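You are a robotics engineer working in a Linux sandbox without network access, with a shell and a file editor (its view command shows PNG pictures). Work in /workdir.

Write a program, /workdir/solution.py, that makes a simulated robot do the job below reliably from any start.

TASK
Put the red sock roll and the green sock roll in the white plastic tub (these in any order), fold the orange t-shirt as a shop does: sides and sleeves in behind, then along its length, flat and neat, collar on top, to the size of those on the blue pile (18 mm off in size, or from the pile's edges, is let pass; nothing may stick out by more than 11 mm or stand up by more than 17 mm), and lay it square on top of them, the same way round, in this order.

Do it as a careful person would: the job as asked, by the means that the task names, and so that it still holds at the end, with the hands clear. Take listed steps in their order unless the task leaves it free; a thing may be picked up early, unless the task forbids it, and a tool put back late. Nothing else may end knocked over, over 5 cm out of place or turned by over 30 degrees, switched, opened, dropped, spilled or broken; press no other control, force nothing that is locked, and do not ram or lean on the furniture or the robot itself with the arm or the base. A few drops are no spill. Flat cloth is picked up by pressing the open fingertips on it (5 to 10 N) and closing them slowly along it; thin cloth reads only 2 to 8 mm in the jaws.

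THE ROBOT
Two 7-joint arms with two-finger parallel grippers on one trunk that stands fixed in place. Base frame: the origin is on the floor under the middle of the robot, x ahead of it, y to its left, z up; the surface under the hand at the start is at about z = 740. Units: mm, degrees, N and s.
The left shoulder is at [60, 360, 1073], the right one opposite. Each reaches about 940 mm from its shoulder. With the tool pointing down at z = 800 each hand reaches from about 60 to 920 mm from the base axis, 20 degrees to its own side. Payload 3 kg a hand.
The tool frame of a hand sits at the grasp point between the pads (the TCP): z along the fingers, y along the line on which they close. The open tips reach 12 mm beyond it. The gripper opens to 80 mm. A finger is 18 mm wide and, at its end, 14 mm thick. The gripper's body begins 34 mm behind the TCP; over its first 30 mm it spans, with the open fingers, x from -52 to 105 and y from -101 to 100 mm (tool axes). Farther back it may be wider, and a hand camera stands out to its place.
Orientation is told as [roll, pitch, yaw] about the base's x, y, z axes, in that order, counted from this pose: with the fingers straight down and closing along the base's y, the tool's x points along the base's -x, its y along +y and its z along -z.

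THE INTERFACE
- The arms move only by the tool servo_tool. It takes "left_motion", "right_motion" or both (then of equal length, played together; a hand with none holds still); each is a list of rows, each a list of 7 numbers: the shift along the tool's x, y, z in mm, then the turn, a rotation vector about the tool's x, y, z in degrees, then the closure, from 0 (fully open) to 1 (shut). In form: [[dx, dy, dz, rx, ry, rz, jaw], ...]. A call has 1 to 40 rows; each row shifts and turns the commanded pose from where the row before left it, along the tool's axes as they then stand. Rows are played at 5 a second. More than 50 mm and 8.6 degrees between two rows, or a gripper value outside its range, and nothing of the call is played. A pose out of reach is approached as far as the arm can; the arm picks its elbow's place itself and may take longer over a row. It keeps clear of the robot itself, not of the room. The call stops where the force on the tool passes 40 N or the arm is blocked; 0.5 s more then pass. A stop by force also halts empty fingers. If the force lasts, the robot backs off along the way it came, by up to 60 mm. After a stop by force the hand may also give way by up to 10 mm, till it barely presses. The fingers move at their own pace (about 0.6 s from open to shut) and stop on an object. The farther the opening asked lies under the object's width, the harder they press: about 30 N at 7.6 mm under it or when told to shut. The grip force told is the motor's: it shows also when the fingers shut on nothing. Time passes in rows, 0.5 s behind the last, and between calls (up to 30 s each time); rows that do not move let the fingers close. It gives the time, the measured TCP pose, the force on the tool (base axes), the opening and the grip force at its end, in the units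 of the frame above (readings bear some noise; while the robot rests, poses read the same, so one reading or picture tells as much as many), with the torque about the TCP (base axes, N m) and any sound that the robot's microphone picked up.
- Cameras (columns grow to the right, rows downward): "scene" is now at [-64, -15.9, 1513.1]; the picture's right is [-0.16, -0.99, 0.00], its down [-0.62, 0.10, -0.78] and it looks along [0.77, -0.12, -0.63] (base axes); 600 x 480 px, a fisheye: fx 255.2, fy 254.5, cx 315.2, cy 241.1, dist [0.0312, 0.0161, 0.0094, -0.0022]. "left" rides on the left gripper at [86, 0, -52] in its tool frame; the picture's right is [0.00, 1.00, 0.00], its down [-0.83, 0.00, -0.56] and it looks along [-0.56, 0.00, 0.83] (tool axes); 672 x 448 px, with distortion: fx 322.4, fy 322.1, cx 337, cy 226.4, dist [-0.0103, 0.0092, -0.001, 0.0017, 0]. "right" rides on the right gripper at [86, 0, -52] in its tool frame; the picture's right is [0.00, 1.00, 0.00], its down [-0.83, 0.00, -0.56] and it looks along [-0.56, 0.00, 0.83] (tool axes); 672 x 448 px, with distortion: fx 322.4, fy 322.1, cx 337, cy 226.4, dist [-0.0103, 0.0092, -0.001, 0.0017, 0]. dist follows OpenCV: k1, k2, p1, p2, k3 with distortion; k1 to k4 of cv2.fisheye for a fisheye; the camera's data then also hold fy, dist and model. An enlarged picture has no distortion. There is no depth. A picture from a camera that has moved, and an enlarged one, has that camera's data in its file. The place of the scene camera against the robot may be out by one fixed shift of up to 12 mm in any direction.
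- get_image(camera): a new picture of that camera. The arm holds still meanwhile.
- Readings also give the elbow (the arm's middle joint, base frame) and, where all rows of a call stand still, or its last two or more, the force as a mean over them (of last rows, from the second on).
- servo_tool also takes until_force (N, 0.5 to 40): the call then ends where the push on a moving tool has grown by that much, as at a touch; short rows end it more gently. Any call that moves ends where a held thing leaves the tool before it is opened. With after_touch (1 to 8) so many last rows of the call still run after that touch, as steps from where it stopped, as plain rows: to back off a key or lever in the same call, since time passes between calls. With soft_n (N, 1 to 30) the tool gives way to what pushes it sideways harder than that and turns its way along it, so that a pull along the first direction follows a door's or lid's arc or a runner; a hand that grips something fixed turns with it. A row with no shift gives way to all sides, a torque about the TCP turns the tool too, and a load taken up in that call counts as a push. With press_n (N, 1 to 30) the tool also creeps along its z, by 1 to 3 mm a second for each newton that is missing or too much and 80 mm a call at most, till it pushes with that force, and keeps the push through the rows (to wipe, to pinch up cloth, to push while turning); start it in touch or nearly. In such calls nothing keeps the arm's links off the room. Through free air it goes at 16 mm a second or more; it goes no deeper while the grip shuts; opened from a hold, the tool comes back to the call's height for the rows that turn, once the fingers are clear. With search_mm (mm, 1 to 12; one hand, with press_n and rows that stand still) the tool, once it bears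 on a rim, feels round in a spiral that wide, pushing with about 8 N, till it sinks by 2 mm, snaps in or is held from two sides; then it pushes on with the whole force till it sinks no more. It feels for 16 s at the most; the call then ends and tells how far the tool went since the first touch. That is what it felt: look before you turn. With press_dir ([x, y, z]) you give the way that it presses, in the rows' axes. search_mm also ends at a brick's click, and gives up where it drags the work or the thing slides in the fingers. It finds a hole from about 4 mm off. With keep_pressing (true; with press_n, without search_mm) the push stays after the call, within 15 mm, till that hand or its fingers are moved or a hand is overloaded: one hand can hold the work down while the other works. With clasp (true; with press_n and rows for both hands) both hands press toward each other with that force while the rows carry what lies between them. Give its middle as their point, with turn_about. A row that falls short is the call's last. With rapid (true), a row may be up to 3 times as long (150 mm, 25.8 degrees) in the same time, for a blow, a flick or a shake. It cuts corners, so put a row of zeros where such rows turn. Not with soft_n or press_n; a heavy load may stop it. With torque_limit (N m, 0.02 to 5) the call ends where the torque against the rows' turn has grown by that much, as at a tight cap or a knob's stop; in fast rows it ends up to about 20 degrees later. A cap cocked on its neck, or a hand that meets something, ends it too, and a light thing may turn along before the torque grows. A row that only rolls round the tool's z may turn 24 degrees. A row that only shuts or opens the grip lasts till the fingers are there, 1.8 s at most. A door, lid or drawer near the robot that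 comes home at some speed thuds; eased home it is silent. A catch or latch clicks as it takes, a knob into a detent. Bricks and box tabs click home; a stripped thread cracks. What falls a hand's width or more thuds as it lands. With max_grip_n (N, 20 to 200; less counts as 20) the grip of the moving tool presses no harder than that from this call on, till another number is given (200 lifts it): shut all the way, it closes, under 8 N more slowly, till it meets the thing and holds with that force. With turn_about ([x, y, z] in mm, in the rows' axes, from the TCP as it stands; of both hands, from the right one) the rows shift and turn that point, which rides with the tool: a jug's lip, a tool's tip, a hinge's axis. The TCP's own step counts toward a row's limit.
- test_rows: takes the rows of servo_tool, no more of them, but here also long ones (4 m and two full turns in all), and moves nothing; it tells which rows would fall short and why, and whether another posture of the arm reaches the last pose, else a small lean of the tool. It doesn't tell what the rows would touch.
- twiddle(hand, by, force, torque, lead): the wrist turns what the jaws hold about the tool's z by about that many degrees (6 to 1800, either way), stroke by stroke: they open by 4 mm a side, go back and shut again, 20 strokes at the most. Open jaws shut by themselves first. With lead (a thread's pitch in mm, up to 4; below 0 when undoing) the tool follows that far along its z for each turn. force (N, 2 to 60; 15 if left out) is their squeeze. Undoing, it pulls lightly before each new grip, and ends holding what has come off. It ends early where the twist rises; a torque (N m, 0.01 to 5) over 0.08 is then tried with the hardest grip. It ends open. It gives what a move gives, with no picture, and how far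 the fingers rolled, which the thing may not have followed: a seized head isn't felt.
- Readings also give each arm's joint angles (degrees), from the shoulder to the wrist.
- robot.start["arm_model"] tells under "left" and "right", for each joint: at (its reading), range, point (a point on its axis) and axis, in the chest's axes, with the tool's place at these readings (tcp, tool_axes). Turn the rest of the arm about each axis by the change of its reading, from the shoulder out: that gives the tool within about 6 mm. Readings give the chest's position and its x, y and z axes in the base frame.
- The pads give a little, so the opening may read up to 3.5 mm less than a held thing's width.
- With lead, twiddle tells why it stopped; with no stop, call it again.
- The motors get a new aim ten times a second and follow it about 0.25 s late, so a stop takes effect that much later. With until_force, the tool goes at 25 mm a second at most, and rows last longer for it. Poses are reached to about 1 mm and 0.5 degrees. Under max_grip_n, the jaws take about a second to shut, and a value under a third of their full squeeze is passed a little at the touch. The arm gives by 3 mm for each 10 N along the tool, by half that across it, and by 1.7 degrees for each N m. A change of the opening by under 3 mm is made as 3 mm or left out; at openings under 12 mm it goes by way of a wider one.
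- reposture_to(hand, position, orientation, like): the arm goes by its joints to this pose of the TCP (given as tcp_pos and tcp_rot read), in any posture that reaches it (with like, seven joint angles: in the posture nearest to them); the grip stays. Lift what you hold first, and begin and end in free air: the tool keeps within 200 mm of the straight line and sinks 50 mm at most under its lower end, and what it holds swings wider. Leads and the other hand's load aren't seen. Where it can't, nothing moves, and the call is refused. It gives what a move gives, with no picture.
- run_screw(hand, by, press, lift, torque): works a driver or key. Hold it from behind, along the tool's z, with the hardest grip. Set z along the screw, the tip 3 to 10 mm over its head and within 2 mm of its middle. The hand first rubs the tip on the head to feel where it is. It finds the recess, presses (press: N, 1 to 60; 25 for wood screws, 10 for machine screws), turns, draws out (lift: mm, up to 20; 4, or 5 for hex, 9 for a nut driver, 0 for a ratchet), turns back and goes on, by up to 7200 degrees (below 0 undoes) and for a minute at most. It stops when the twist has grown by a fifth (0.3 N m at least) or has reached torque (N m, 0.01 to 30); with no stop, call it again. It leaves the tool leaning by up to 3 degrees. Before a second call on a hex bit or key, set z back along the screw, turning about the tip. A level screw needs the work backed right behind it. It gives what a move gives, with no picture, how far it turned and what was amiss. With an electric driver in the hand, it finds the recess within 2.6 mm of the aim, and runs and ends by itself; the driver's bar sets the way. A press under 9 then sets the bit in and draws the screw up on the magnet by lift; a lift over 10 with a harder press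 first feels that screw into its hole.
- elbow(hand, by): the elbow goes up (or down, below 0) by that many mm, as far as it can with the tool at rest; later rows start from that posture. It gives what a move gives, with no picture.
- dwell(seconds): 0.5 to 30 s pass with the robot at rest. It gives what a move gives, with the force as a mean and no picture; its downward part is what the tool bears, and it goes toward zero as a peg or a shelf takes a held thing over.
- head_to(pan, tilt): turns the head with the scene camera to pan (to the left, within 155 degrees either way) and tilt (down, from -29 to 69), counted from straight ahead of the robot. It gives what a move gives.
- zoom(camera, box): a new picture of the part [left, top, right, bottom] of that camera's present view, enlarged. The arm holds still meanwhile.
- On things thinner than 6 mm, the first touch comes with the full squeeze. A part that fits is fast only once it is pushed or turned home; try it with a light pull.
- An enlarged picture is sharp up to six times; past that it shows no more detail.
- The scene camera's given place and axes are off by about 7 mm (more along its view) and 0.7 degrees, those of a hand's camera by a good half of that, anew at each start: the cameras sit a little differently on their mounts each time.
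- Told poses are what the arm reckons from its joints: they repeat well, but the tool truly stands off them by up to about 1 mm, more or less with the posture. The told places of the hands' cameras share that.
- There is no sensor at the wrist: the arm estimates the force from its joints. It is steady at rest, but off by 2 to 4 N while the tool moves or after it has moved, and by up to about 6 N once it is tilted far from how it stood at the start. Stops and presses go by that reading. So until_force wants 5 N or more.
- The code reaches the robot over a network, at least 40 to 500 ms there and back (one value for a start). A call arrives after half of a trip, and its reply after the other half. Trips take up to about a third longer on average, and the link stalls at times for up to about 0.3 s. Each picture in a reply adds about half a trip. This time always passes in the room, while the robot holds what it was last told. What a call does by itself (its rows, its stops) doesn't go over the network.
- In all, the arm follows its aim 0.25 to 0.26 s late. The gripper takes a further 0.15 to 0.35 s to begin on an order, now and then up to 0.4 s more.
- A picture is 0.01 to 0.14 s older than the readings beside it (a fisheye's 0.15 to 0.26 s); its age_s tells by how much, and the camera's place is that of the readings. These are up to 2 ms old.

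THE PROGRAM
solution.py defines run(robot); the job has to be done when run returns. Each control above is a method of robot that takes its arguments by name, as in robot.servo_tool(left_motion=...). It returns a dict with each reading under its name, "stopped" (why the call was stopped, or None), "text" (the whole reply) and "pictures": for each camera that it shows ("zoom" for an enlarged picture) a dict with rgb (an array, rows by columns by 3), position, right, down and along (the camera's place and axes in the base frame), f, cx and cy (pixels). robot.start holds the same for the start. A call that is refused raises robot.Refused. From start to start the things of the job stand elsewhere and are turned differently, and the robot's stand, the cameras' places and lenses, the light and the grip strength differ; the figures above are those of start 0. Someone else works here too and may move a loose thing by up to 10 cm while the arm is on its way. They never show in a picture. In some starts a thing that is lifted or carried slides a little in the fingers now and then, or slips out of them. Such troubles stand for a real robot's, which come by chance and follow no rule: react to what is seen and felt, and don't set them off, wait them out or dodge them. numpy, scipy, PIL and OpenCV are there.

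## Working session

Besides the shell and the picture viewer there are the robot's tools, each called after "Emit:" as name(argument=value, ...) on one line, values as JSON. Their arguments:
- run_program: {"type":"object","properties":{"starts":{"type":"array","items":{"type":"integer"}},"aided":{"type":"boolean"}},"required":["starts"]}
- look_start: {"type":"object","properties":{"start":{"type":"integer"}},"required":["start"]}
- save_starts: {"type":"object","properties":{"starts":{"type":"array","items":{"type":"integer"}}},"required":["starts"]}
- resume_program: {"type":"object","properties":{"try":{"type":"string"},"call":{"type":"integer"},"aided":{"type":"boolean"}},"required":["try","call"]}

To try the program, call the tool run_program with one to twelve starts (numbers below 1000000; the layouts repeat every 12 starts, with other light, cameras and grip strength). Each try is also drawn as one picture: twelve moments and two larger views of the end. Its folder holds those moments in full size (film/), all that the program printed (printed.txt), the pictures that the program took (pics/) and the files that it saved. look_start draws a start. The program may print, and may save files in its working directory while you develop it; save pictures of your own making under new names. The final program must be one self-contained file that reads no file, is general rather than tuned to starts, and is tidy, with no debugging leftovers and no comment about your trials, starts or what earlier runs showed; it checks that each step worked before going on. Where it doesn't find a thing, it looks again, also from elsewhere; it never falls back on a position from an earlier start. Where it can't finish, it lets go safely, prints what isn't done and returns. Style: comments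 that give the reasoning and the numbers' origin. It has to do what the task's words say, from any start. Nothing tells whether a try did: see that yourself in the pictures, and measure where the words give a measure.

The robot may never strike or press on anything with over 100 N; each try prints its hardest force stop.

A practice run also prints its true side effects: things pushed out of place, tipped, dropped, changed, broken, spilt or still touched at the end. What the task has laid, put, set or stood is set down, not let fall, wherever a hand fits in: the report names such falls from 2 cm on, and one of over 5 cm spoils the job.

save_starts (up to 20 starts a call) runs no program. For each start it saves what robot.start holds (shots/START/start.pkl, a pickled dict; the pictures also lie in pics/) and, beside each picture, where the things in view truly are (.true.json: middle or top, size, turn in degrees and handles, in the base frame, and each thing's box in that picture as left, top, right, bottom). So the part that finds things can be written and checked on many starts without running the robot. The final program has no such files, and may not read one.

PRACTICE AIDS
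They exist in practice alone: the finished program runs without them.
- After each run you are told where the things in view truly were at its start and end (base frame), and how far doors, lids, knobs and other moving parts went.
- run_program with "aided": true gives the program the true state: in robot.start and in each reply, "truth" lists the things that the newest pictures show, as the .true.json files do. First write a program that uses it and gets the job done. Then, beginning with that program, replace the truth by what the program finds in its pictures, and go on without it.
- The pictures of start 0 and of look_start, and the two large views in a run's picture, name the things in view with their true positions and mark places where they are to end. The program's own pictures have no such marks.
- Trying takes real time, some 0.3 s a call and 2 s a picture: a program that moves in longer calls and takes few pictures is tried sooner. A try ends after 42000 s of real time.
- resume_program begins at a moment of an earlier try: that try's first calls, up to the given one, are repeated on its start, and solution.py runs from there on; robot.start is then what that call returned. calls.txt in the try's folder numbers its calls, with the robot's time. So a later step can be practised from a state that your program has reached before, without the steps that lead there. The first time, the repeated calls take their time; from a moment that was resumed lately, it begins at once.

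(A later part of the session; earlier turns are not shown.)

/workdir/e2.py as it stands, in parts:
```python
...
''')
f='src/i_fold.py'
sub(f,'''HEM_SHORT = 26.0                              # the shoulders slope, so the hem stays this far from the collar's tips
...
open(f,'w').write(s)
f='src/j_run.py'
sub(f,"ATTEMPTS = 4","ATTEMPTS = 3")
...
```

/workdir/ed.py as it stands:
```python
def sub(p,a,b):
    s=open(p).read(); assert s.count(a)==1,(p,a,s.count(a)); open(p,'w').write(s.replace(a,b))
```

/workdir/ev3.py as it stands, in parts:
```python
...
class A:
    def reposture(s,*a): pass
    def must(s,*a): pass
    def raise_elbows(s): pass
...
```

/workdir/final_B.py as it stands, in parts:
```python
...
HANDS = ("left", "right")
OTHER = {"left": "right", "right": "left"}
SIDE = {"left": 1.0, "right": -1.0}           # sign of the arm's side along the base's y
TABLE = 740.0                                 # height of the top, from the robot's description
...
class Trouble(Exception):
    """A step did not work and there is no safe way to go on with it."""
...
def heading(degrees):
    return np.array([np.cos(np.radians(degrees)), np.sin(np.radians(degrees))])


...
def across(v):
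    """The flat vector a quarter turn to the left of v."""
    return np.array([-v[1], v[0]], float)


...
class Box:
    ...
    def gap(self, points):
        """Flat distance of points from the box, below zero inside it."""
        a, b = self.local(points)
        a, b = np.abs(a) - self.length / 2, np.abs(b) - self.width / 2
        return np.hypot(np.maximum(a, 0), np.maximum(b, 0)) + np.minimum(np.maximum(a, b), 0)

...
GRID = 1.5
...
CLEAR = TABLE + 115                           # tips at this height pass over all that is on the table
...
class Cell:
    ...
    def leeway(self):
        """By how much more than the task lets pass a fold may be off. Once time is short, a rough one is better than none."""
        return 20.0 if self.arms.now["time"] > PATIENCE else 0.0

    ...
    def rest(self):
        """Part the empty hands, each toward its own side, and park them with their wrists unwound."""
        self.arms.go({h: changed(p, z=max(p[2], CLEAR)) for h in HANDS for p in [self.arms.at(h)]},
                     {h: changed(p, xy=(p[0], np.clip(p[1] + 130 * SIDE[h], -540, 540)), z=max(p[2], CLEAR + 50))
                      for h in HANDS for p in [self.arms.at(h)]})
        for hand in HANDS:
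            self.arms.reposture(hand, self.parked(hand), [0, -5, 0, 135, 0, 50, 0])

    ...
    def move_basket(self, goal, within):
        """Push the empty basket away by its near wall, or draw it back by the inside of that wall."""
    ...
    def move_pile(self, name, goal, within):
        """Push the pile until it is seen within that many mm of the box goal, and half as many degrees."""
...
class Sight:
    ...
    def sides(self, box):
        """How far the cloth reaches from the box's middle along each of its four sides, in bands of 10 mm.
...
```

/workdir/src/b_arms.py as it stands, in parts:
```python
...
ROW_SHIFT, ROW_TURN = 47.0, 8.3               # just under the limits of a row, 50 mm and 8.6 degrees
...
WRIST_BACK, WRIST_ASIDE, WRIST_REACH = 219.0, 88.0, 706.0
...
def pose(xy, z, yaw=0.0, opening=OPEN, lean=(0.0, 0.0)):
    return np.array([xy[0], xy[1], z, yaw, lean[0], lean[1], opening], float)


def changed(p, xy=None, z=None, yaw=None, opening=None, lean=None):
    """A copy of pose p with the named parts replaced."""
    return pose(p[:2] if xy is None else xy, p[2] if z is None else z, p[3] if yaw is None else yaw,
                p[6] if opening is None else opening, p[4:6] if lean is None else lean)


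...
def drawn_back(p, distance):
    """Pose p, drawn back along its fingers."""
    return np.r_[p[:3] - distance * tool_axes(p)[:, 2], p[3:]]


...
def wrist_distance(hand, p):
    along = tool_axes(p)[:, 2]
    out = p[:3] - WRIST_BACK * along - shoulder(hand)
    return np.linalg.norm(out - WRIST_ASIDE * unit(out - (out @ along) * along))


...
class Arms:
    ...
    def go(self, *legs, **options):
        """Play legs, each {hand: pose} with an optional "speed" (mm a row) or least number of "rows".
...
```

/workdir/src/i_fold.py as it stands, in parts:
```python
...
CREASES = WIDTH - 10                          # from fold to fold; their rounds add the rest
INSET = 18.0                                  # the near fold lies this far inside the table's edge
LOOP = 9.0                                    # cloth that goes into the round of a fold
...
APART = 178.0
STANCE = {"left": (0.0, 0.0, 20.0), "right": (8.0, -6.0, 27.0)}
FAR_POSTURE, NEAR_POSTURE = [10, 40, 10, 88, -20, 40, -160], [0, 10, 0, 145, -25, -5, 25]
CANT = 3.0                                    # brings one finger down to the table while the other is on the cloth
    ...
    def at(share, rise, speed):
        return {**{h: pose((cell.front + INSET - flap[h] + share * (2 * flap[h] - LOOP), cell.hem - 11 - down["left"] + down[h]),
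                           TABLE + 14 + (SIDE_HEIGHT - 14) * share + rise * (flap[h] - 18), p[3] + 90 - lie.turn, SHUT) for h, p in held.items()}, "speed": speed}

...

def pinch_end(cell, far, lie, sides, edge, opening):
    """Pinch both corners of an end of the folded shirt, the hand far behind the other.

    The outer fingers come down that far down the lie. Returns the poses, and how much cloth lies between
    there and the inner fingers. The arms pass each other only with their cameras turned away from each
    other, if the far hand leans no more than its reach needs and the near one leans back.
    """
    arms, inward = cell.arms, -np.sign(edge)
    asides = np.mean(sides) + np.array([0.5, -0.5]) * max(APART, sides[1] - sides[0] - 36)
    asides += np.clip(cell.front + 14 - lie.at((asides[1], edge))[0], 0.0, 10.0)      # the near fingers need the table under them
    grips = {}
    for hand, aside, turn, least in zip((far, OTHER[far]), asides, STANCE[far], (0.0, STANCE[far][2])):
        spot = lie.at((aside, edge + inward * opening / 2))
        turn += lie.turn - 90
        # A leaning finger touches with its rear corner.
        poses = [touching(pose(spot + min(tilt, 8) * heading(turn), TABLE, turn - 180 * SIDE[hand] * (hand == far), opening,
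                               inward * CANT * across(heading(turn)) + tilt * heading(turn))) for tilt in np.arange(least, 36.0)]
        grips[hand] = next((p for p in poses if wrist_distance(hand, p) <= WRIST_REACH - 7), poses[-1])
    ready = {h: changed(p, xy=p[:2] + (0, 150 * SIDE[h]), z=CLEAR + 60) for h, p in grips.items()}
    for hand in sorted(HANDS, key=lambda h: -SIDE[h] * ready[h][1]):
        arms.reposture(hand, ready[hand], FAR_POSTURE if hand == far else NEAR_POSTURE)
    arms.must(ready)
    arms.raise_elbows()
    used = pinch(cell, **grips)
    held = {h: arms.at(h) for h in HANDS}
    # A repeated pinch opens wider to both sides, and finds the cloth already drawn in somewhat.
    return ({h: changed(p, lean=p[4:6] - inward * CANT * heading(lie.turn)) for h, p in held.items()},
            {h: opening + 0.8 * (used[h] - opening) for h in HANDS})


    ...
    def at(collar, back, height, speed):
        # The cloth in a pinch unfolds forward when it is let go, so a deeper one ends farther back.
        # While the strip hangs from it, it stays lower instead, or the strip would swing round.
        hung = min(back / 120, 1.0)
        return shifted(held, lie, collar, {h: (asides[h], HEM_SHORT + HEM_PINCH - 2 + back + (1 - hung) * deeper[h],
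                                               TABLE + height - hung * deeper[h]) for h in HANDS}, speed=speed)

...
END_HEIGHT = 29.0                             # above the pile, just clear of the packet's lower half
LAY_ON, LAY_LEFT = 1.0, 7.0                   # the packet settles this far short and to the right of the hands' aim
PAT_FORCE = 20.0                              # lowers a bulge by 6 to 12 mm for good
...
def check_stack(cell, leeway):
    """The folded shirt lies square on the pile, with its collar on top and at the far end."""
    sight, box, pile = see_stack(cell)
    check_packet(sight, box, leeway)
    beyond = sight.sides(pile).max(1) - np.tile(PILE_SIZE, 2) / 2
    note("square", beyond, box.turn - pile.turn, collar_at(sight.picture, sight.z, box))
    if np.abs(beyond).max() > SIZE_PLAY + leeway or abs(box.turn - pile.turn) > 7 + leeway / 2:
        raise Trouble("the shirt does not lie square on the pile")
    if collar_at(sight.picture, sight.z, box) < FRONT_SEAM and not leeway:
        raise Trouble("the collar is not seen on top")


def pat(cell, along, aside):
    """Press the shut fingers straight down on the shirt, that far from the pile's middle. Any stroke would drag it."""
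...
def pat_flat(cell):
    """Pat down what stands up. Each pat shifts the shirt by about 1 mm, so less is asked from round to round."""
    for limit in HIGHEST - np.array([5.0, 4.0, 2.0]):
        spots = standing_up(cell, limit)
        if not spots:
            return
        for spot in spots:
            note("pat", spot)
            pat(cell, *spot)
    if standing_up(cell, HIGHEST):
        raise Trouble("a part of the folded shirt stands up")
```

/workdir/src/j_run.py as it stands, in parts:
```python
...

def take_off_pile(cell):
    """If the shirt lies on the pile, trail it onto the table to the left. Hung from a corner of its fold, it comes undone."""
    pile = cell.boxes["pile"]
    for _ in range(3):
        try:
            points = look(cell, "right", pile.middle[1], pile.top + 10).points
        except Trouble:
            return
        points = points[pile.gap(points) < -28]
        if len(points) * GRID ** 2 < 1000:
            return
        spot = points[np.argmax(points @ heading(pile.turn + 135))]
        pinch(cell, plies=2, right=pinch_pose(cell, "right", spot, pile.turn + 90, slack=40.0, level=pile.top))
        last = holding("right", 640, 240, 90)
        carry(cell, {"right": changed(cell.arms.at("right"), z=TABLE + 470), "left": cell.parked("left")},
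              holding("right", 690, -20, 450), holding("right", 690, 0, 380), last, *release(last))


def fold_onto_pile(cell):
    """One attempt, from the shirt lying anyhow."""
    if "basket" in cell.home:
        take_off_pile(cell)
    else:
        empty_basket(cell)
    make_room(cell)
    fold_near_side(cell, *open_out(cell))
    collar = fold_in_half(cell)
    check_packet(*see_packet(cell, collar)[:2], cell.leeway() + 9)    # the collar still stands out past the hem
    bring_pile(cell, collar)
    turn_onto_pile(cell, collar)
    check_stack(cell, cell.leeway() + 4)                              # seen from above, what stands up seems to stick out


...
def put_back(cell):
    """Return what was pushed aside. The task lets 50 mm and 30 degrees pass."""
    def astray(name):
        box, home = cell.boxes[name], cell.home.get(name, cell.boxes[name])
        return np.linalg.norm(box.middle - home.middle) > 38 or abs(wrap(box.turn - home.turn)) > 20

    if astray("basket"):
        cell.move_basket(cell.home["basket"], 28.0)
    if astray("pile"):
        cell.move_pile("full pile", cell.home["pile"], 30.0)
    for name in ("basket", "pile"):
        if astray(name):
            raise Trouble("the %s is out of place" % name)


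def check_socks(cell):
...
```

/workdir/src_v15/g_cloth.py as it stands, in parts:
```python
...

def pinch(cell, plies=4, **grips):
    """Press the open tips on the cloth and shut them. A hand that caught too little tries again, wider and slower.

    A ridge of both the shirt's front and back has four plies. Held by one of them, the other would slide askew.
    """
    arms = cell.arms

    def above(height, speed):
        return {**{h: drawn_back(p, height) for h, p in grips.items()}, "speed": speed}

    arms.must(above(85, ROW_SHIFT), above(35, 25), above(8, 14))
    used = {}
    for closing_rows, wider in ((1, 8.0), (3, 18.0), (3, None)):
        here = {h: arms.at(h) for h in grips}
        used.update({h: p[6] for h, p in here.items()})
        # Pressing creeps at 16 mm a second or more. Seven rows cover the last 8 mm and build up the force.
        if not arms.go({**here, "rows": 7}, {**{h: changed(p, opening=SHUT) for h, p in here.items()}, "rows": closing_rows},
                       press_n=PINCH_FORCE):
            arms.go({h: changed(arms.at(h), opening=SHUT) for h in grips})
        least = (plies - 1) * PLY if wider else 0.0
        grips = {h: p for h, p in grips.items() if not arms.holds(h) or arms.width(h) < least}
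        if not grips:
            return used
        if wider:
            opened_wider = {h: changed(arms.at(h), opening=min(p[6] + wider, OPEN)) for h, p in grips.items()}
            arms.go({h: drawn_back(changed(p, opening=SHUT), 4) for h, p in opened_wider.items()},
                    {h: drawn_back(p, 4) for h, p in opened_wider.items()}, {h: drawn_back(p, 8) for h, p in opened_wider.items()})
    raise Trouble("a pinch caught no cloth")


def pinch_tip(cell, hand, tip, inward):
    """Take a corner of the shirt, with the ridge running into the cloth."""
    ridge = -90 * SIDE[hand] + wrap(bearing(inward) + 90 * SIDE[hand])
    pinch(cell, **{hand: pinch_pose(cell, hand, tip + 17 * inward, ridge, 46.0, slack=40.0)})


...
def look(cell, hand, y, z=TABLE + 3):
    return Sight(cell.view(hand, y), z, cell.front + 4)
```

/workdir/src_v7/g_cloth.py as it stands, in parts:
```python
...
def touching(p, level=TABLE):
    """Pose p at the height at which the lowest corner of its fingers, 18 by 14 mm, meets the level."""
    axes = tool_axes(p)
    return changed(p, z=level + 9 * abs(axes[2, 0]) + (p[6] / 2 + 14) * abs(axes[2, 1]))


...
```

```bash
cd /workdir && cat src/f_outline.py
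```

```text
# ---------------------------------------------------------------- the shirt's outline
# Points of the flat shirt are given as (aside, down): mm from its middle line and from the line
# through the collar's tips. The figures are measured on pictures of the shirt lying flat.

NECK = [(0, 18), (30, 13), (57, 0), (69, 11)]
SHOULDER = [(152, 44), (215, 80)]
CUFF = [(273, 127), (222, 212)]
HALF_WIDTH, LENGTH = 180.0, 485.0


def mirrored(points):
    return [(-aside, down) for aside, down in reversed(points)]


# Stretches of the outline, all running round the shirt the same way, for the side with aside > 0.
TOP_PART = mirrored(NECK[1:]) + NECK + SHOULDER
SLEEVE_PART = NECK + SHOULDER + CUFF
HEM_PART = [(HALF_WIDTH, LENGTH - 140), (HALF_WIDTH, LENGTH), (HALF_WIDTH - 170, LENGTH)]


class Lie:
    """How a flat part of the shirt lies: where its pattern's origin is, and the bearing of "down"."""

    def __init__(self, origin, turn, misfit=0.0):
        self.origin, self.turn, self.misfit = np.asarray(origin, float), turn, misfit

    def at(self, points):
        points = np.asarray(points, float)
        return self.origin + points[..., 1:] * heading(self.turn) - points[..., :1] * across(heading(self.turn))

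    def pattern(self, points):
        d = np.asarray(points, float) - self.origin
        return np.stack([-d @ across(heading(self.turn)), d @ heading(self.turn)], -1)


class Sight:
    """The shirt as one picture shows it on the level plane at height z."""

    def __init__(self, picture, z, front):
        self.picture, self.z, self.front = picture, z, front
        found = patches(opened(plan(picture, z, coloured(picture, "orange")) > 0.5, 3), 2500.0)
        if not found:
            raise Trouble("the shirt is not in view")
        self.mask = found[0]
        self.points = points_of(self.mask)
        # Where the cloth hangs over the table's edge or leaves the picture, its outline tells nothing.
        shown = plan(picture, z, unhidden(picture).astype(np.float32)) > 0.9
        self.known = (cv2.erode(shown.astype(np.uint8), np.ones((5, 5))) > 0) & (PLAN_X[:, None] > front)
        depth = [cv2.distanceTransform(m.astype(np.uint8), cv2.DIST_L2, 5) for m in (~self.mask, self.mask)]
        self.outside = GRID * (depth[0] - depth[1] + self.mask - 0.5)
        contours = cv2.findContours(self.mask.astype(np.uint8), cv2.RETR_EXTERNAL, cv2.CHAIN_APPROX_NONE)[0]
        columns, rows = max(contours, key=len)[:, 0].T
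        self.rim = to_base(rows, columns)[self.known[rows, columns]]
        if len(self.rim) < 30:
            raise Trouble("the shirt is not on the table there")

    def _errors(self, points, wanted, order):
        """By how much points are farther out of the cloth than wanted. Unseen ones count as 6 mm."""
        columns, rows = np.moveaxis(to_plan(points), -1, 0)
        error = map_coordinates(self.outside, [rows, columns], order=order, mode="nearest") - wanted
        return np.where(map_coordinates(self.known, [rows, columns], order=0), error, 6.0)

    def fit(self, part, side, turn, leeway):
        """The lie at which a stretch of the pattern, on that side (1 or -1), best follows the outline.

        Probes 4 mm inside and outside of the stretch are tried all along the outline and at all
        turns within the leeway, and the best tries are refined. The misfit is their mean error in mm.
        """
        corners = np.array(part, float)
        run = np.r_[0.0, np.cumsum(np.linalg.norm(np.diff(corners, axis=0), axis=1))]
        line = np.stack([np.interp(np.arange(0.0, run[-1], 8.0), run, c) for c in corners.T], 1)
        step = np.gradient(line, axis=0)
        outward = np.c_[step[:, 1], -step[:, 0]] / np.linalg.norm(step, axis=1)[:, None]
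        probes = np.vstack([line + 4 * outward, line - 4 * outward]) * (side, 1)
        wanted = np.repeat([4.0, -4.0], len(line))
        anchor = line[len(line) // 4] * (side, 1)
        tries = []
        for angle in np.arange(turn - leeway, turn + leeway + 1, 5.0):
            shape = Lie((0, 0), angle).at(probes - anchor)
            cost = np.minimum(np.abs(self._errors(self.rim[::3, None] + shape, wanted, 0)), 12).mean(1)
            tries.append((cost.min(), *self.rim[::3][cost.argmin()], angle))
        lies = []
        for _, *guess in sorted(tries)[:3]:
            best = least_squares(lambda g: self._errors(Lie(g[:2], g[2]).at(probes - anchor), wanted, 1), guess,
                                 loss="cauchy", f_scale=2.0, x_scale=(1, 1, 0.4), max_nfev=20)
            lies.append(Lie(Lie(best.x[:2], best.x[2]).at(-anchor), best.x[2], np.minimum(np.abs(best.fun), 12).mean()))
        return min(lies, key=lambda lie: lie.misfit)

    def tip(self, direction):
        """The shirt's farthest point that way over the table, and the direction from it into the cloth."""
        reach = self.points @ direction - 1000 * (self.points[:, 0] < self.front + 8)
        close = np.linalg.norm(self.points - self.points[np.argmax(reach)], axis=1) < 30
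        tip = self.points[close & (reach > reach.max() - 3)].mean(0)
        return tip, unit(self.points[np.linalg.norm(self.points - tip, axis=1) < 45].mean(0) - tip)

    def edge(self, lie, side, begin, end):
        """How far aside, at those two distances down, the straight line along one long edge runs."""
        aside, down = lie.pattern(self.points).T
        steps = np.arange(begin, end, 10.0)
        bands = [(d + 5, (side * aside[(down >= d) & (down < d + 10)]).max()) for d in steps if ((down >= d) & (down < d + 10)).any()]
        if len(bands) < 5:
            raise Trouble("the shirt is not where its outline said")
        at, reach = np.array(bands).T
        line = least_squares(lambda k: np.interp(at, (begin, end), k) - reach, [np.median(reach)] * 2, loss="cauchy", f_scale=2.0)
        return side * line.x

    def ends(self, lie, aside):
        """How far down the cloth begins and ends on the line that far aside."""
        across_line, down = lie.pattern(self.points).T
        down = down[np.abs(across_line - aside) < 4]
        if len(down) < 100:
            raise Trouble("the shirt is not where its outline said")
        return np.percentile(down, [0.2, 99.8]) + (-GRID / 2, GRID / 2)

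    def sides(self, box):
        """How far the cloth reaches from the box's middle along each of its four sides, in bands of 10 mm.

        The corners, which are round, are left out.
        """
        along, aside = box.local(self.points)
        profiles = []
        for out, by, size in ((along, aside, box.width), (aside, along, box.length), (-along, aside, box.width), (-aside, along, box.length)):
            bands = np.linspace(25 - size / 2, size / 2 - 25, 18)
            profiles.append([out[np.abs(by - band) < 6].max(initial=0.0) + GRID / 2 for band in bands])
        return np.array(profiles)


def collar_seam(picture, z, lie, side):
    """How much darker than the cloth beside it the seam is that only a front's collar has.

    That seam follows an ellipse 67 mm wide and 70 mm deep. It is sought within 8 mm of there,
    on one side (1 or -1) only, since a folded sleeve may lie on the other.
    """
    light = np.log(cv2.GaussianBlur(picture["rgb"][..., 1].astype(np.float32), (0, 0), 0.5) + 3)
    angles = side * np.radians(np.arange(1.0, 63.0))
    shifts = np.mgrid[-8:9:1.0, -3:14:1.0].reshape(2, -1).T[:, None]

    def along(grown):
        flat = lie.at(shifts + np.c_[(67 + grown) * np.sin(angles), (70 + grown) * np.cos(angles)])
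        columns, rows = project(picture, np.dstack([flat, np.full(flat.shape[:2], z)]))
        return map_coordinates(light, [rows, columns], order=1, mode="nearest")

    return np.clip((along(-4.0) + along(9.0)) / 2 - along(0.0), -0.1, 0.1).mean(1).max()


def collar_at(picture, z, box):
    """The collar's seam at the end of a folded shirt that its box points to."""
    end = Lie(box.middle, box.turn)
    return max(collar_seam(picture, z, Lie(end.at((aside, box.length / 2 - 5)), box.turn + 180), side)
               for aside in (-12, 0, 12) for side in (-1, 1))
```

```bash
cd /workdir && cat src/h_open.py
```

```text
# ---------------------------------------------------------------- opening the shirt out
# The lowest point of a hanging cloth is a corner, and a cloth that is trailed onto the table lies
# with that corner bare at its end. From a cuff it is the opposite corner of the hem. Held by
# those two, the other sleeve hangs free, and its shoulder is on the same side as the hem corner.
# Held by that shoulder and that corner, the whole shirt hangs open.

DIAGONAL = 520.0                              # cuff to hem corner is 577 mm, less the grips and some slack
FOLD = 114.0                                  # a fold pinched here comes to lie 102 mm aside
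SHOULDER_GRIP, HEM_GRIP = (FOLD, 44.0), (FOLD, LENGTH - 14)       # a whole finger inside the edge
SIDE_SPAN = HEM_GRIP[1] - SHOULDER_GRIP[1]
CUFF_HANG = CUFF[0][0] + FOLD - RIDGE         # how low the far cuff hangs from a fold's line
HEM_AT = (290.0, 318.0)                       # in this range of y both hands can pinch the hem nearly upright
FARTHEST = 878.0                              # reach along the table from the shoulder, leaning 33 degrees
PILE_WAITS = -425.0                           # here the pile is clear of the open shirt and of the hands
FITS = 3.0                                    # a flat part fits the pattern to 1 or 2 mm, any other to 4 or more
FRONT_SEAM = 0.04                             # the front's collar seam reads 0.07 to 0.09, plain cloth 0.015


def empty_basket(cell):
    """Lift the heap out and trail it onto the table between the pile and the basket."""
    arms = cell.arms
    for height in (53.0, 35.0, 20.0, 20.0, None):
        picture = cell.view("left", cell.boxes["basket"].middle[1], -6.0)
        basket = cell.find("basket", "left", picture)
        cloth = points_of(opened(plan(picture, TABLE + 40, coloured(picture, "orange")) > 0.5, 5))
        cloth = cloth[basket.gap(cloth) < -12]
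        if len(cloth) * GRID ** 2 < 400:
            return
        if height is None:
            raise Trouble("the shirt is still in the basket")
        middle = cloth[np.argmin(np.linalg.norm(cloth - cloth.mean(0), axis=1))]
        along, aside = basket.local(middle)
        middle = basket.middle + np.clip(along, -120, 120) * heading(basket.turn) + np.clip(aside, -65, 65) * across(heading(basket.turn))
        grip = pose(middle, TABLE + height, basket.turn, PINCH)
        begin = max(cell.boxes["pile"].corners()[:, 1].max() + 50, -300.0)
        last = pose((660.0, basket.corners()[:, 1].min() - 70), TABLE + 60, 0.0, SHUT)
        try:
            arms.must({"left": changed(grip, z=CLEAR), "right": cell.parked("right")}, {"left": grip, "speed": 25},
                      {"left": changed(grip, opening=SHUT)})
            if arms.holds("left"):
                # The heap hangs 250 mm low. It goes down more gently than 45 degrees, so its end trails.
                carry(cell, {"left": pose(middle, TABLE + 350, 0.0, SHUT)}, {"left": changed(last, xy=(660.0, begin), z=TABLE + 300)},
                      {"left": changed(last, xy=(660.0, begin + 15), z=TABLE + 265)}, {"left": last, "speed": 40}, *release({"left": last}))
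        except Trouble as trouble:
            print("emptying the basket:", trouble)
            let_go(cell)


def make_room(cell):
    """Push the basket and the pile out of the way, and choose where along the table the shirt is to lie."""
    basket = cell.boxes["basket"]
    cell.move_basket(basket.moved((905 + basket.length / 2, max(basket.middle[1], 240.0)), 0.0), 25.0)
    pile = cell.find("pile", "right")
    home = cell.home.setdefault("pile", pile)
    if pile.middle[1] > PILE_WAITS + 25 or abs(pile.turn - home.turn) > 25:
        cell.move_pile("pile", home.moved((home.middle[0] - 10, min(home.middle[1], PILE_WAITS)), home.turn), 25.0)
    # While the shirt is spread, its shoulder has to pass the tub.
    passing = cell.boxes["tub"].corners()[:, 1].max() + 50 + LENGTH - SHOULDER_GRIP[1]
    hem = min(max(HEM_AT[0], passing), cell.left_edge - 20)
    cell.lane, cell.hem = hem - (LENGTH - HEM_GRIP[1]) - SIDE_SPAN / 2, min(hem, HEM_AT[1])


def holding(hand, x, y, height):
    """A leg for one hand that holds the shirt."""
    return {hand: pose((x, y), TABLE + height, -55.0 * SIDE[hand], SHUT)}


def hang(cell, hand, y):
    """The legs that hang the shirt from one hand. From a corner it hangs 550 mm low, and has to pass over the pile."""
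    here = cell.arms.at(hand)
    return [{hand: changed(here, z=max(here[2], TABLE + 150)), OTHER[hand]: cell.parked(OTHER[hand])}, holding(hand, 700, y, 610)]


def let_go(cell):
    """Set down what the hands hold, and open them."""
    arms = cell.arms
    held = {h: arms.at(h) for h in HANDS if arms.holds(h)}
    if len(held) == 2 and all(p[2] < TABLE + 230 and p[0] > cell.front for p in held.values()):
        level = max([TABLE] + [box.top for box in cell.obstacles() for p in held.values() if box.gap(p) < 110])
        arms.go({**{h: changed(p, z=min(p[2], level + 25)) for h, p in held.items()}, "speed": 20}, until_force=10)
        arms.go({h: changed(arms.at(h), opening=OPEN) for h in held})
    hand = keep_one(cell)
    if hand:
        # The shirt is trailed to the right, so that the end that was held lies bare on that side.
        last = holding(hand, 660, max(-110.0, cell.boxes["pile"].corners()[:, 1].max() + 120), 60)
        carry(cell, *hang(cell, hand, 100.0), holding(hand, 700, 190, 440), last, *release(last))
        cell.rest()


def take_end(cell, hand):
    """Trail the shirt from the hand toward that hand's side, and take its end with the other."""
    other, side = OTHER[hand], SIDE[hand]

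    def spot(x, y, height):
        return holding(hand, x, 20.0 + y * side, height)

    def end():
        return look(cell, other, 20.0 - 80 * side, TABLE + 4).tip(heading(-100 * side))

    carry(cell, *hang(cell, hand, 20.0 - 80 * side), {**spot(720, -110, 590), "rows": 2}, spot(690, 60, 480), spot(650, 220, 390), spot(600, 330, 280))
    tip, inward = end()
    if tip[1] * side > 150:                   # folded, or held near its middle, it does not reach the table from there
        carry(cell, {other: cell.parked(other)}, spot(690, 30, 280), spot(620, 310, 70))
        tip, inward = end()
    pinch_tip(cell, other, tip, inward)


def pair(x, y, span, height, lead=(0.0, 0.0), yaw=85.0):
    """Both shut hands side by side about y. The left one is ahead by lead, in x and in height."""
    return {"left": pose((x + lead[0], y + span / 2), TABLE + height + lead[1], -yaw, SHUT),
            "right": pose((x, y - span / 2), TABLE + height, yaw, SHUT)}


def draw_apart(cell, place, span):
    """Lift the shirt to place(span). Returns that span, or a smaller one if the cloth comes taut before."""
    arms = cell.arms

    def apart():
        return np.linalg.norm(arms.at("left")[:2] - arms.at("right")[:2])

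    carry(cell, {h: changed(arms.at(h), z=max(arms.at(h)[2], TABLE + 80)) for h in HANDS}, place(min(apart(), span - 10)))
    return span if carry(cell, {**place(span), "speed": 5}, until_force=10) else apart() - 12


def lay_diagonal(cell, y, span):
    """Trail the part below the taut diagonal onto the table, away from its edge, and let the right hand go."""
    # That part hangs 340 mm low. Its end is drawn over the table's front edge, which smooths it.
    end = {"left": pose((860.0, y + span / 2 - 30), TABLE + 75, -85.0, SHUT), "right": pose((830.0, y - span / 2 + 40), TABLE + 60, 85.0, SHUT)}
    carry(cell, pair(cell.front - 40, y, span, 400), pair(cell.front - 40, y, span, 270), pair(660, y, span, 170),
          pair(825, y + 10, span - 20, 95), end, *release({"right": end["right"]}))


def find_shirt(cell):
    """A sight of the whole shirt, wherever it lies on the table."""
    for hand, y in (("right", -120.0), ("left", 150.0), ("right", -400.0), ("left", 400.0)):
        try:
            sight = look(cell, hand, y, TABLE + 6)
        except Trouble:
            continue
        # Even in a heap the shirt covers 20000 mm2. What lies to the right of the pile is past the table's end.
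        middle, area = sight.points[:, 1].mean(), (sight.points[:, 0] > cell.front).sum() * GRID ** 2
        if area > 8000 and middle > cell.boxes["pile"].middle[1] - 120:
            return sight if abs(middle - y) < 120 else look(cell, "left" if middle > 0 else "right", middle, TABLE + 6)
    raise Lost("the shirt is not on the table")


def take_by_side(cell):
    """End with the right hand on a shoulder and the left on the hem corner below it."""
    arms = cell.arms
    y = max(60.0, cell.boxes["pile"].corners()[:, 1].max() + 255)
    for attempt in range(8):
        try:
            if not any(arms.holds(h) for h in HANDS):
                pinch_tip(cell, "right", *find_shirt(cell).tip(heading(-90 - 25 * (attempt % 3))))
            hand = "right" if arms.holds("right") else "left"
            take_end(cell, hand)
            span = draw_apart(cell, lambda span: pair(720, 40, span, 420), DIAGONAL)
            note("diagonal", span)
            if span < LENGTH - 15:            # the first grip was not on an end of the shirt, but the second is
                carry(cell, {hand: changed(arms.at(hand), opening=OPEN)}, {hand: cell.parked(hand)})
                continue
            lay_diagonal(cell, y, span)
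            sight = look(cell, "right", y - 90)
            lie, corner = sight.fit(SLEEVE_PART, -1, 38.0, 45.0), sight.tip(heading(180))
            note("sleeve", lie, corner[0])
            if lie.misfit < FITS:
                return pinch(cell, right=pinch_pose(cell, "right", lie.at((-FOLD, SHOULDER_GRIP[1])), lie.turn, slack=30.0))
            if corner[0][1] > y:
                # The right hand had a shoulder, not a cuff. What hung lowest is the hem corner below that shoulder.
                pinch_tip(cell, "right", *sight.tip(heading(-50)))
                arms.must(*release({"left": arms.at("left")}))
                return pinch_tip(cell, "left", *corner)
            let_go(cell)                      # the right hand had the hem: it now takes the other end
        except Trouble as trouble:
            print("opening the shirt:", trouble)
            if attempt % 2:
                let_go(cell)
            else:
                keep_one(cell)
    raise Trouble("the shirt could not be opened out")


def spread(cell, lead, further):
    """Draw the shirt over the table's front edge, away from the robot, which smooths its near side.

    What lay beyond the grips comes to lie on top. The left hand is ahead by lead along the cloth if it
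    holds the hem's corner, not the fold's line. The right one ends that much further on than the left.
    """
    def at(x, height, slope):
        poses = pair(cell.front + x, cell.lane, span, height, lead * heading(slope))
        farthest = shoulder("right")[0] + np.sqrt(FARTHEST ** 2 - (poses["right"][1] - shoulder("right")[1]) ** 2)
        poses["right"][0] = min(poses["right"][0] + further * max(x, 0) / 300, farthest)
        return poses

    span = draw_apart(cell, lambda span: pair(620, cell.lane, span, CUFF_HANG + 40, (0.0, lead)), SIDE_SPAN)
    note("span", span)
    if lead:
        # A corner that lay folded on top still leans on the cloth. It drops off when that overhangs.
        carry(cell, at(70, 300, 90), at(280, 210, 55), {**at(280, 212, 55), "rows": 2}, at(90, CUFF_HANG + 70, 90))
    end = at(300 if lead else 310, 35, 35)
    carry(cell, at(-60, CUFF_HANG + 20, 90), at(-60, 200, 90), at(70, 120, 55), {**at(260, 70, 40), "speed": 40},
          {**end, "speed": 25}, *release(end))


def open_out(cell):
    """Lay the shirt face down with its collar to the right and its far side folded in.

    Returns the sight of it, and the lies of its near sleeve and of its near hem corner.
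    """
    cell.arms.raise_elbows()
    take_by_side(cell)
    spread(cell, 60.0, 0.0)
    for turned in range(4):
        sight = look(cell, "left", cell.lane - 20)
        top, hem = sight.fit(TOP_PART, -1, 90.0, 30.0), sight.fit(HEM_PART, -1, 90.0, 30.0)
        right, left = top.at((-FOLD, SHOULDER_GRIP[1])), hem.at((-FOLD, HEM_GRIP[1]))
        span, misfit = np.linalg.norm(left - right), max(top.misfit, hem.misfit)
        face_down = collar_seam(sight.picture, sight.z, top, -1) < FRONT_SEAM
        note("spread", top, hem, span, collar_seam(sight.picture, sight.z, top, -1))
        # If the shirt is smooth, its two ends agree on how it lies, to 3 degrees and 17 mm.
        smooth = abs(top.turn - hem.turn) < 5.5 and np.linalg.norm(top.origin - hem.origin) < 30
        if turned and smooth and face_down and misfit < FITS:
            return sight, top, hem
        if turned == 3 or misfit > FITS + 1.5 or not SIDE_SPAN - 80 < span < SIDE_SPAN + 25:
            break
        # Taken by the near fold's line and spread again, the shirt turns over with that side folded in.
        ridge = bearing(left - right)
        pinch(cell, right=pinch_pose(cell, "right", right, ridge), left=pinch_pose(cell, "left", left, ridge - 180))
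        spread(cell, 0.0, 52.0)               # far enough for the near cuff to come onto the table
    raise Trouble("the shirt does not lie open")
```

```bash
cd /workdir && cp -r src src_v16 && cat > e4.py <<'EOF'
from ed import sub
sub('src/g_cloth.py', '''def pinch(cell, plies=4, **grips):
    """Press the open tips on the cloth and shut them. A hand that caught too little tries again, wider and slower.

    A ridge of both the shirt's front and back has four plies. Held by one of them, the other would slide askew.
    """
    arms = cell.arms

    def above(height, speed):
        return {**{h: drawn_back(p, height) for h, p in grips.items()}, "speed": speed}

    arms.must(above(85, ROW_SHIFT), above(35, 25), above(8, 14))
    used = {}
''', '''def approach(cell, grips):
    """Bring the open tips to 8 mm short of these poses. False if they do not get there."""
    return cell.arms.go(*[{**{h: drawn_back(p, short) for h, p in grips.items()}, "speed": speed}
                          for short, speed in ((85, ROW_SHIFT), (35, 25), (8, 14))])


def gather(cell, grips, plies=4):
    """Press the open tips on the cloth and shut them. Returns the openings with which they caught it.

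    A ridge of both the shirt's front and back has four plies. Held by one of them, the other would
    slide askew. So a hand that caught too little tries again, wider and slower.
    """
    arms, used = cell.arms, {}
''')
sub('src/g_cloth.py', '''def pinch_tip(cell, hand, tip, inward):''', '''def pinch(cell, plies=4, **grips):
    if not approach(cell, grips):
        raise Trouble("a hand does not get down to the cloth")
    gather(cell, grips, plies)


def pinch_tip(cell, hand, tip, inward):''')

sub('src/i_fold.py', '''def pinch_end(cell, far, lie, sides, edge, opening):
    """Pinch both corners of an end of the folded shirt, the hand far behind the other.

    The outer fingers come down that far down the lie. Returns the poses, and how much cloth lies between
    there and the inner fingers. The arms pass each other only with their cameras turned away from each
    other, if the far hand leans no more than its reach needs and the near one leans back.
    """
    arms, inward = cell.arms, -np.sign(edge)
    asides = np.mean(sides) + np.array([0.5, -0.5]) * max(APART, sides[1] - sides[0] - 36)
    asides += np.clip(cell.front + 14 - lie.at((asides[1], edge))[0], 0.0, 10.0)      # the near fingers need the table under them
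    grips = {}
    for hand, aside, turn, least in zip((far, OTHER[far]), asides, STANCE[far], (0.0, STANCE[far][2])):
        spot = lie.at((aside, edge + inward * opening / 2))
        turn += lie.turn - 90
        # A leaning finger touches with its rear corner.
        poses = [touching(pose(spot + min(tilt, 8) * heading(turn), TABLE, turn - 180 * SIDE[hand] * (hand == far), opening,
                               inward * CANT * across(heading(turn)) + tilt * heading(turn))) for tilt in np.arange(least, 36.0)]
        grips[hand] = next((p for p in poses if wrist_distance(hand, p) <= WRIST_REACH - 7), poses[-1])
    ready = {h: changed(p, xy=p[:2] + (0, 150 * SIDE[h]), z=CLEAR + 60) for h, p in grips.items()}
    for hand in sorted(HANDS, key=lambda h: -SIDE[h] * ready[h][1]):
        arms.reposture(hand, ready[hand], FAR_POSTURE if hand == far else NEAR_POSTURE)
    arms.must(ready)
    arms.raise_elbows()
    used = pinch(cell, **grips)
    held = {h: arms.at(h) for h in HANDS}
    # A repeated pinch opens wider to both sides, and finds the cloth already drawn in somewhat.
    return ({h: changed(p, lean=p[4:6] - inward * CANT * heading(lie.turn)) for h, p in held.items()},
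            {h: opening + 0.8 * (used[h] - opening) for h in HANDS})
''', '''def end_grips(cell, far, lie, sides, edge, opening, room):
    """Pinches on both corners of an end of the folded shirt, the hand far behind the other.

    The arms pass each other only with their cameras turned away from each other, if the far hand leans
    no more than its reach needs and the near one leans back. Each step of room helps with both.
    """
    inward, grips = -np.sign(edge), {}
    asides = np.mean(sides) + np.array([0.5, -0.5]) * max(APART, sides[1] - sides[0] - 36) - room * np.array([6.0, 8.0])
    # The near fingers need the table under them.
    asides += np.clip(cell.front + 14 - lie.at((asides[1], edge))[0], 0.0, 10.0)
    for hand, aside, turn, least in zip((far, OTHER[far]), asides, STANCE[far], (0.0, STANCE[far][2] + 2 * room)):
        spot = lie.at((aside, edge + inward * opening / 2))
        turn += lie.turn - 90
        yaw, cant = turn - 180 * SIDE[hand] * (hand == far), inward * CANT * across(heading(turn))
        # A leaning finger touches with its rear corner.
        poses = [touching(pose(spot + min(tilt, 8) * heading(turn), TABLE, yaw, opening, cant + tilt * heading(turn)))
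                 for tilt in np.arange(least, 36.0)]
        grips[hand] = next((p for p in poses if wrist_distance(hand, p) <= WRIST_REACH - 7), poses[-1])
    return grips


def pinch_end(cell, far, lie, sides, edge, opening):
    """Pinch both corners of an end of the folded shirt, with the outer fingers that far down the lie.

    Returns the poses, and how much cloth lies between there and the inner fingers.
    """
    arms = cell.arms
    for room in range(3):
        grips = end_grips(cell, far, lie, sides, edge, opening, room)
        ready = {h: changed(p, xy=p[:2] + (0, 150 * SIDE[h]), z=CLEAR + 60) for h, p in grips.items()}
        for hand in sorted(HANDS, key=lambda h: -SIDE[h] * ready[h][1]):
            arms.reposture(hand, ready[hand], FAR_POSTURE if hand == far else NEAR_POSTURE)
        arms.must(ready)
        arms.raise_elbows()
        if approach(cell, grips):
            break
        cell.rest()
    else:
        raise Trouble("the arms do not pass each other")
    used = gather(cell, grips)
    held = {h: arms.at(h) for h in HANDS}
    # A repeated pinch opens wider to both sides, and finds the cloth already drawn in somewhat.
    return ({h: changed(p, lean=p[4:6] + np.sign(edge) * CANT * heading(lie.turn)) for h, p in held.items()},
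            {h: opening + 0.8 * (used[h] - opening) for h in HANDS})
''')
sub('src/i_fold.py', 'INSET = 18.0 ', 'INSET = 16.0 ')
sub('src/i_fold.py', 'LAY_ON, LAY_LEFT = 1.0, 7.0', 'LAY_ON, LAY_LEFT = 6.0, 7.0')
sub('src/i_fold.py', '''            pat(cell, *spot)
''', '''            pat(cell, *spot)
        cell.rest()
''')
sub('src/i_fold.py', ' or abs(box.turn - pile.turn) > 7 + leeway / 2:', ':')
sub('src/j_run.py', 'cell.leeway() + 4) ', 'cell.leeway() + 2) ')
sub('src/j_run.py', '''def take_off_pile(cell):
    """If the shirt lies on the pile, trail it onto the table to the left. Hung from a corner of its fold, it comes undone."""
    pile = cell.boxes["pile"]
    for _ in range(3):
        try:
            points = look(cell, "right", pile.middle[1], pile.top + 10).points
        except Trouble:
            return
        points = points[pile.gap(points) < -28]
        if len(points) * GRID ** 2 < 1000:
            return
''', '''def shirt_within(cell, hand, box, z, margin):
    """The points of the shirt, seen at height z, that lie that far inside a box. None if they cover less than 1000 mm2."""
    try:
        points = look(cell, hand, box.middle[1], z).points
    except Trouble:
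        return None
    points = points[box.gap(points) < -margin]
    return points if len(points) * GRID ** 2 >= 1000 else None


def take_off_pile(cell):
    """If the shirt lies on the pile, trail it onto the table to the left. Hung from a corner of its fold, it comes undone."""
    pile = cell.boxes["pile"]
    for _ in range(3):
        points = shirt_within(cell, "right", pile, pile.top + 10, 28.0)
        if points is None:
            return
''')
sub('src/j_run.py', '''    if astray("basket"):
        cell.move_basket(cell.home["basket"], 28.0)
    if astray("pile"):
        cell.move_pile("full pile", cell.home["pile"], 30.0)
''', '''    if astray("pile"):
        cell.move_pile("full pile", cell.home["pile"], 30.0)
    if astray("basket"):
        if shirt_within(cell, "left", cell.home["basket"], TABLE + 6, 0.0) is not None:
            raise Trouble("the basket would push the shirt off the table")
        cell.move_basket(cell.home["basket"], 28.0)
''')
EOF
python3 e4.py && grep -n "raise_elbows\|pinch(cell" src/[a-y]_*.py && cat fake.py | head -120
```

```text
src/b_arms.py:192:    def raise_elbows(self, hands=HANDS):
src/g_cloth.py:62:def pinch(cell, plies=4, **grips):
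src/g_cloth.py:71:    pinch(cell, **{hand: pinch_pose(cell, hand, tip + 17 * inward, ridge, 46.0, slack=40.0)})
src/h_open.py:169:                return pinch(cell, right=pinch_pose(cell, "right", lie.at((-FOLD, SHOULDER_GRIP[1])), lie.turn, slack=30.0))
src/h_open.py:212:    cell.arms.raise_elbows()
src/h_open.py:230:        pinch(cell, right=pinch_pose(cell, "right", right, ridge), left=pinch_pose(cell, "left", left, ridge - 180))
src/i_fold.py:43:    pinch(cell, plies=2, **{h: pinch_pose(cell, h, grips[h], lie.turn - 180 * (h == "left"), SIDE_PINCH) for h in HANDS})
src/i_fold.py:89:        arms.raise_elbows()
src/j_run.py:24:        pinch(cell, plies=2, right=pinch_pose(cell, "right", spot, pile.turn + 90, slack=40.0, level=pile.top))
"""kinematic stand-in for the robot, with drawn pictures: checks code paths and reach only"""
import sys, glob, pickle, numpy as np, cv2, kin
from scipy.spatial.transform import Rotation as Rot
from layouts import L
def load(tail):
    g={}; src=''.join(open(f).read() for f in sorted(glob.glob('/workdir/src/[a-y]_*.py')))+(open('/workdir/src/starts.py').read()+open(tail).read() if tail else '')
    open('/tmp/sol.py','w').write(src); exec(compile(src,'/tmp/sol.py','exec'),g); return g
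DOWN=np.diag([-1.,1,-1])
class Fake:
    class Refused(Exception): pass
    def __init__(s,g,n,ik=True):
        s.g=g; s.start=pickle.load(open(f'/workdir/shots/{n}/start.pkl','rb')); s.ik=ik
        s.p={h:np.array(s.start[h+'_tcp_pos'],float) for h in('left','right')}; s.R={h:DOWN.copy() for h in s.p}; s.w={h:80. for h in s.p}; s.q={h:None for h in s.p}
        B=g['Box']; l=dict(L[n]); l.setdefault('pile',(678,-334,-90))
        s.box={'pile':B(l['pile'][:2],l['pile'][2]+90,231,208,781),'basket':B(l['basket'][:2],l['basket'][2]+90,310,234,800),'tub':B(l['tub'][:2],l['tub'][2],182,129,785)}
        s.edge=l['pile'][1]+910; s.shirt=s.box['basket'].middle+np.array([[-90,-70],[90,-70],[90,70],[-90,70]]); s.z=780; s.t=0; s.grip=4.0
    def reply(s):
        r={'stopped':None,'text':'','time':s.t}
        for h in s.p:
            r[h+'_tcp_pos']=s.p[h].copy(); r[h+'_tcp_rot']=Rot.from_matrix(s.R[h]@DOWN).as_euler('xyz',degrees=True); r[h+'_width']=s.w[h]; r[h+'_ft_force']=[0,0,0]; r[h+'_elbow']=[0,0,0]
        return r
    def servo_tool(s,left_motion=None,right_motion=None,**k):
        M={h:m for h,m in(('left',left_motion),('right',right_motion)) if m}; n=len(next(iter(M.values()))); assert n<=40 and all(len(m)==n for m in M.values())
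        for i in range(n):
            for h,m in M.items():
                r=np.array(m[i]); assert np.linalg.norm(r[:3])<=50 and np.linalg.norm(r[3:6])<=8.6,(h,r)
                s.p[h]=s.p[h]+s.R[h]@r[:3]; s.R[h]=s.R[h]@Rot.from_rotvec(r[3:6],degrees=True).as_matrix(); s.w[h]=max(80*(1-r[6]),s.grip)
                if s.ik and np.abs(r[:6]).max()>0.01:
                    s.q[h],e,a,_=kin.ik(h,s.p[h],s.R[h],s.q[h],it=22)
                    if e>3 or a>2: print('  !! IK',h,np.round(s.p[h]),np.round(Rot.from_matrix(s.R[h]@DOWN).as_euler('xyz',degrees=True)),'err %.0f %.0f'%(e,a),np.round(s.q[h]))
                P=s.p[h]+s.g['BODY']@s.R[h].T
                c=min([P[P[:,0]>520,2].min(initial=999)-740]+[np.maximum(b.gap(P),P[:,2]-b.top).min() for b in s.box.values()])
                if c<3: print('  !! body',h,np.round(s.p[h]),'%.0f'%c)
            d=np.linalg.norm(s.p['left']-s.p['right'])
            if d<250 and not getattr(s,'close',0): print('  !! hands %.0f'%d,np.round(s.p['left']),np.round(s.p['right']))
            if getattr(s,'close',0) and d<260 and len(M)==2:
                import t_clash
                if i%2==0 or i==n-1: print('   ',*[np.round(np.r_[s.p[h],np.degrees(np.arcsin(s.R[h][:2,2]))]).astype(int) for h in s.p],' '.join(t_clash.rep(s.q['left'],s.q['right']).split()[:4]))
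        s.t+=n*0.2+1.0
        return s.reply()
    def elbow(s,**k): return s.reply()
    def reposture_to(s,hand,position,orientation,like):
        s.p[hand]=np.array(position); s.R[hand]=Rot.from_euler('xyz',orientation,degrees=True).as_matrix()@DOWN
        s.q[hand],e,a,_=kin.ik(hand,s.p[hand],s.R[hand],like)
        if e>3 or a>2: print('  !! reposture',hand,np.round(position),e,a)
        s.t+=3; return s.reply()
    def get_image(s,camera):
        R=s.R[camera]; pic=dict(position=s.p[camera]+R@[86,0,-52],right=R@[0,1,0],down=R@[-.829,0,-.559],along=R@[-.559,0,.829],f=322.,cx=337.,cy=226.)
        im=np.full((448,672,3),60,np.uint8)
        def poly(P,z,c):
            P=np.asarray(P,float); P=np.vstack([np.linspace(a,b,12) for a,b in zip(P,np.roll(P,-1,0))]); Q=np.c_[P,np.full(len(P),z)]
            Q=Q[(Q-pic['position'])@pic['along']>20]
            if len(Q)>2: cv2.fillPoly(im,[np.round(np.clip(np.stack(s.g['project'](pic,Q),1),-5000,5000)*16).astype(np.int32)],c,cv2.LINE_AA,4)
        poly([[530,s.edge],[1370,s.edge],[1370,s.edge-1200],[530,s.edge-1200]],740,(160,128,92))
        for n,c in(('pile',(70,92,122)),('basket',(130,128,120)),('tub',(190,188,176))):
            for z in np.linspace(745,s.box[n].top,5): poly(s.box[n].corners(),z,c)
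        poly(s.shirt,s.z,(210,143,66)); pic['rgb']=im; s.last=im
        return dict(s.reply(),pictures={camera:pic})
def stage(g,f):
    half=g['NECK']+g['SHOULDER']+g['CUFF']+[(187,200),(180,260),(180,g['LENGTH'])]; full=np.array(half+g['mirrored'](half),float); Lie=g['Lie']
    def after(name,fn,before=None):
        old=g[name]
        def new(*a,**k):
            print('>>',name,'t=%.0f'%f.t)
            if before: before(*a)
            r=old(*a,**k); fn(*a); return r
        g[name]=new
    def relief(p,box):
        a,b=np.mgrid[-box.length/2:box.length/2:3,-box.width/2:box.width/2:3]; P=box.middle+a.ravel()[:,None]*g['heading'](box.turn)+b.ravel()[:,None]*g['across'](g['heading'](box.turn))
        f.k=getattr(f,'k',0)+1
        return P,22+(14 if f.k==1 else 0)*np.abs(a*b).ravel()/1e4
    def put(P,z=743): f.shirt=P; f.z=z
    g['mount_errors']=lambda p:{h:np.zeros(6) for h in f.p}; g['put_socks_away']=lambda c:c.find('tub','right')
    y=f.box['basket'].middle[1]-117
    oc=g['carry']
    def carry(cell,*l,**k):
        if f.z==780: put(np.array([[650,y-330],[740,y-200],[700,y-60],[580,y-100]]))
        return oc(cell,*l,**k)
    g['carry']=carry
    after('take_end',lambda *a:0,lambda *a:put(np.array([[690,130],[700,-50],[600,-200],[590,0]])))
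    after('lay_diagonal',lambda c,y,s:put(Lie((612,y-142),38).at(full)))
    after('spread',lambda c,lead,fur:put(Lie((745,c.lane-257),88).at(np.clip(full,(-999,0),(130,999))) if lead else Lie((808,c.lane-250),95).at(np.clip(full,(-999,0),(107,999)))))
    strip=lambda y:put(Lie((653,y),90).at(np.clip(full,(-105,0),(105,999))))
    after('fold_near_side',lambda c,*a:strip(c.hem-485))
    after('see_collar',lambda *a:0,lambda *a:strip(-18))
    after('fold_in_half',lambda c,*a:(put(g['Box']((653,104),90,244,214,0).corners(),754),setattr(f,'close',0)),lambda *a:setattr(f,'close',1))
    after('left_behind',lambda *a:0,lambda *a:put(g['Box']((653,200),90,240,206,0).corners(),754))
    OFFS=[]
    os_=g['see_stack']
    def see(c):
        if f.z==795 and OFFS: f.shirt=f.box['pile'].corners()+OFFS.pop()
        return os_(c)
    g['see_stack']=see
    after('turn_onto_pile',lambda *a:(put(f.box['pile'].corners(),795),setattr(f,'close',0)),lambda *a:setattr(f,'close',1))
    g['collar_seam']=lambda p,z,lie,side:0.08 if lie.turn<92 or 150<lie.turn<250 else 0.0; g['skyline']=relief; g['peek']=lambda *a:0
    g['_CELL']=[]; oi=g['Cell'].__init__
    g['Cell'].__init__=lambda s,r:(oi(s,r),g['_CELL'].append(s))[0]; g['socks_in_tub']=lambda *a:[1,2]
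    sl=g['Cell'].push
    def push(self,name,hand,contact,goal):
        print('>> push',name,np.round(goal.middle),'%.0f'%goal.turn,'t=%.0f'%f.t); full=name; name=name.split()[-1]
        keep=f.box.pop(name); fd=self.find
        def find(*a): 
            if name=='pile' and f.z>790: f.shirt=keep.moved(goal.middle,goal.turn).corners()
            f.box[name]=keep.moved(goal.middle,goal.turn); del self.find; return fd(*a)
        self.find=find; return sl(self,full,hand,contact,goal)
    g['Cell'].push=push
if __name__=='__main__':
    np.set_printoptions(precision=1,suppress=True,linewidth=200)
    for n in map(int,sys.argv[2:]):
        print('=====',n); g=load(sys.argv[1] if sys.argv[1]!='-' else None); f=Fake(g,n); stage(g,f)
        try: g['run'](f)
        except KeyError as e: print('KeyError',e); cv2.imwrite('/workdir/view/m.png',f.last[...,::-1])
        print('t=%.0f'%f.t)
```

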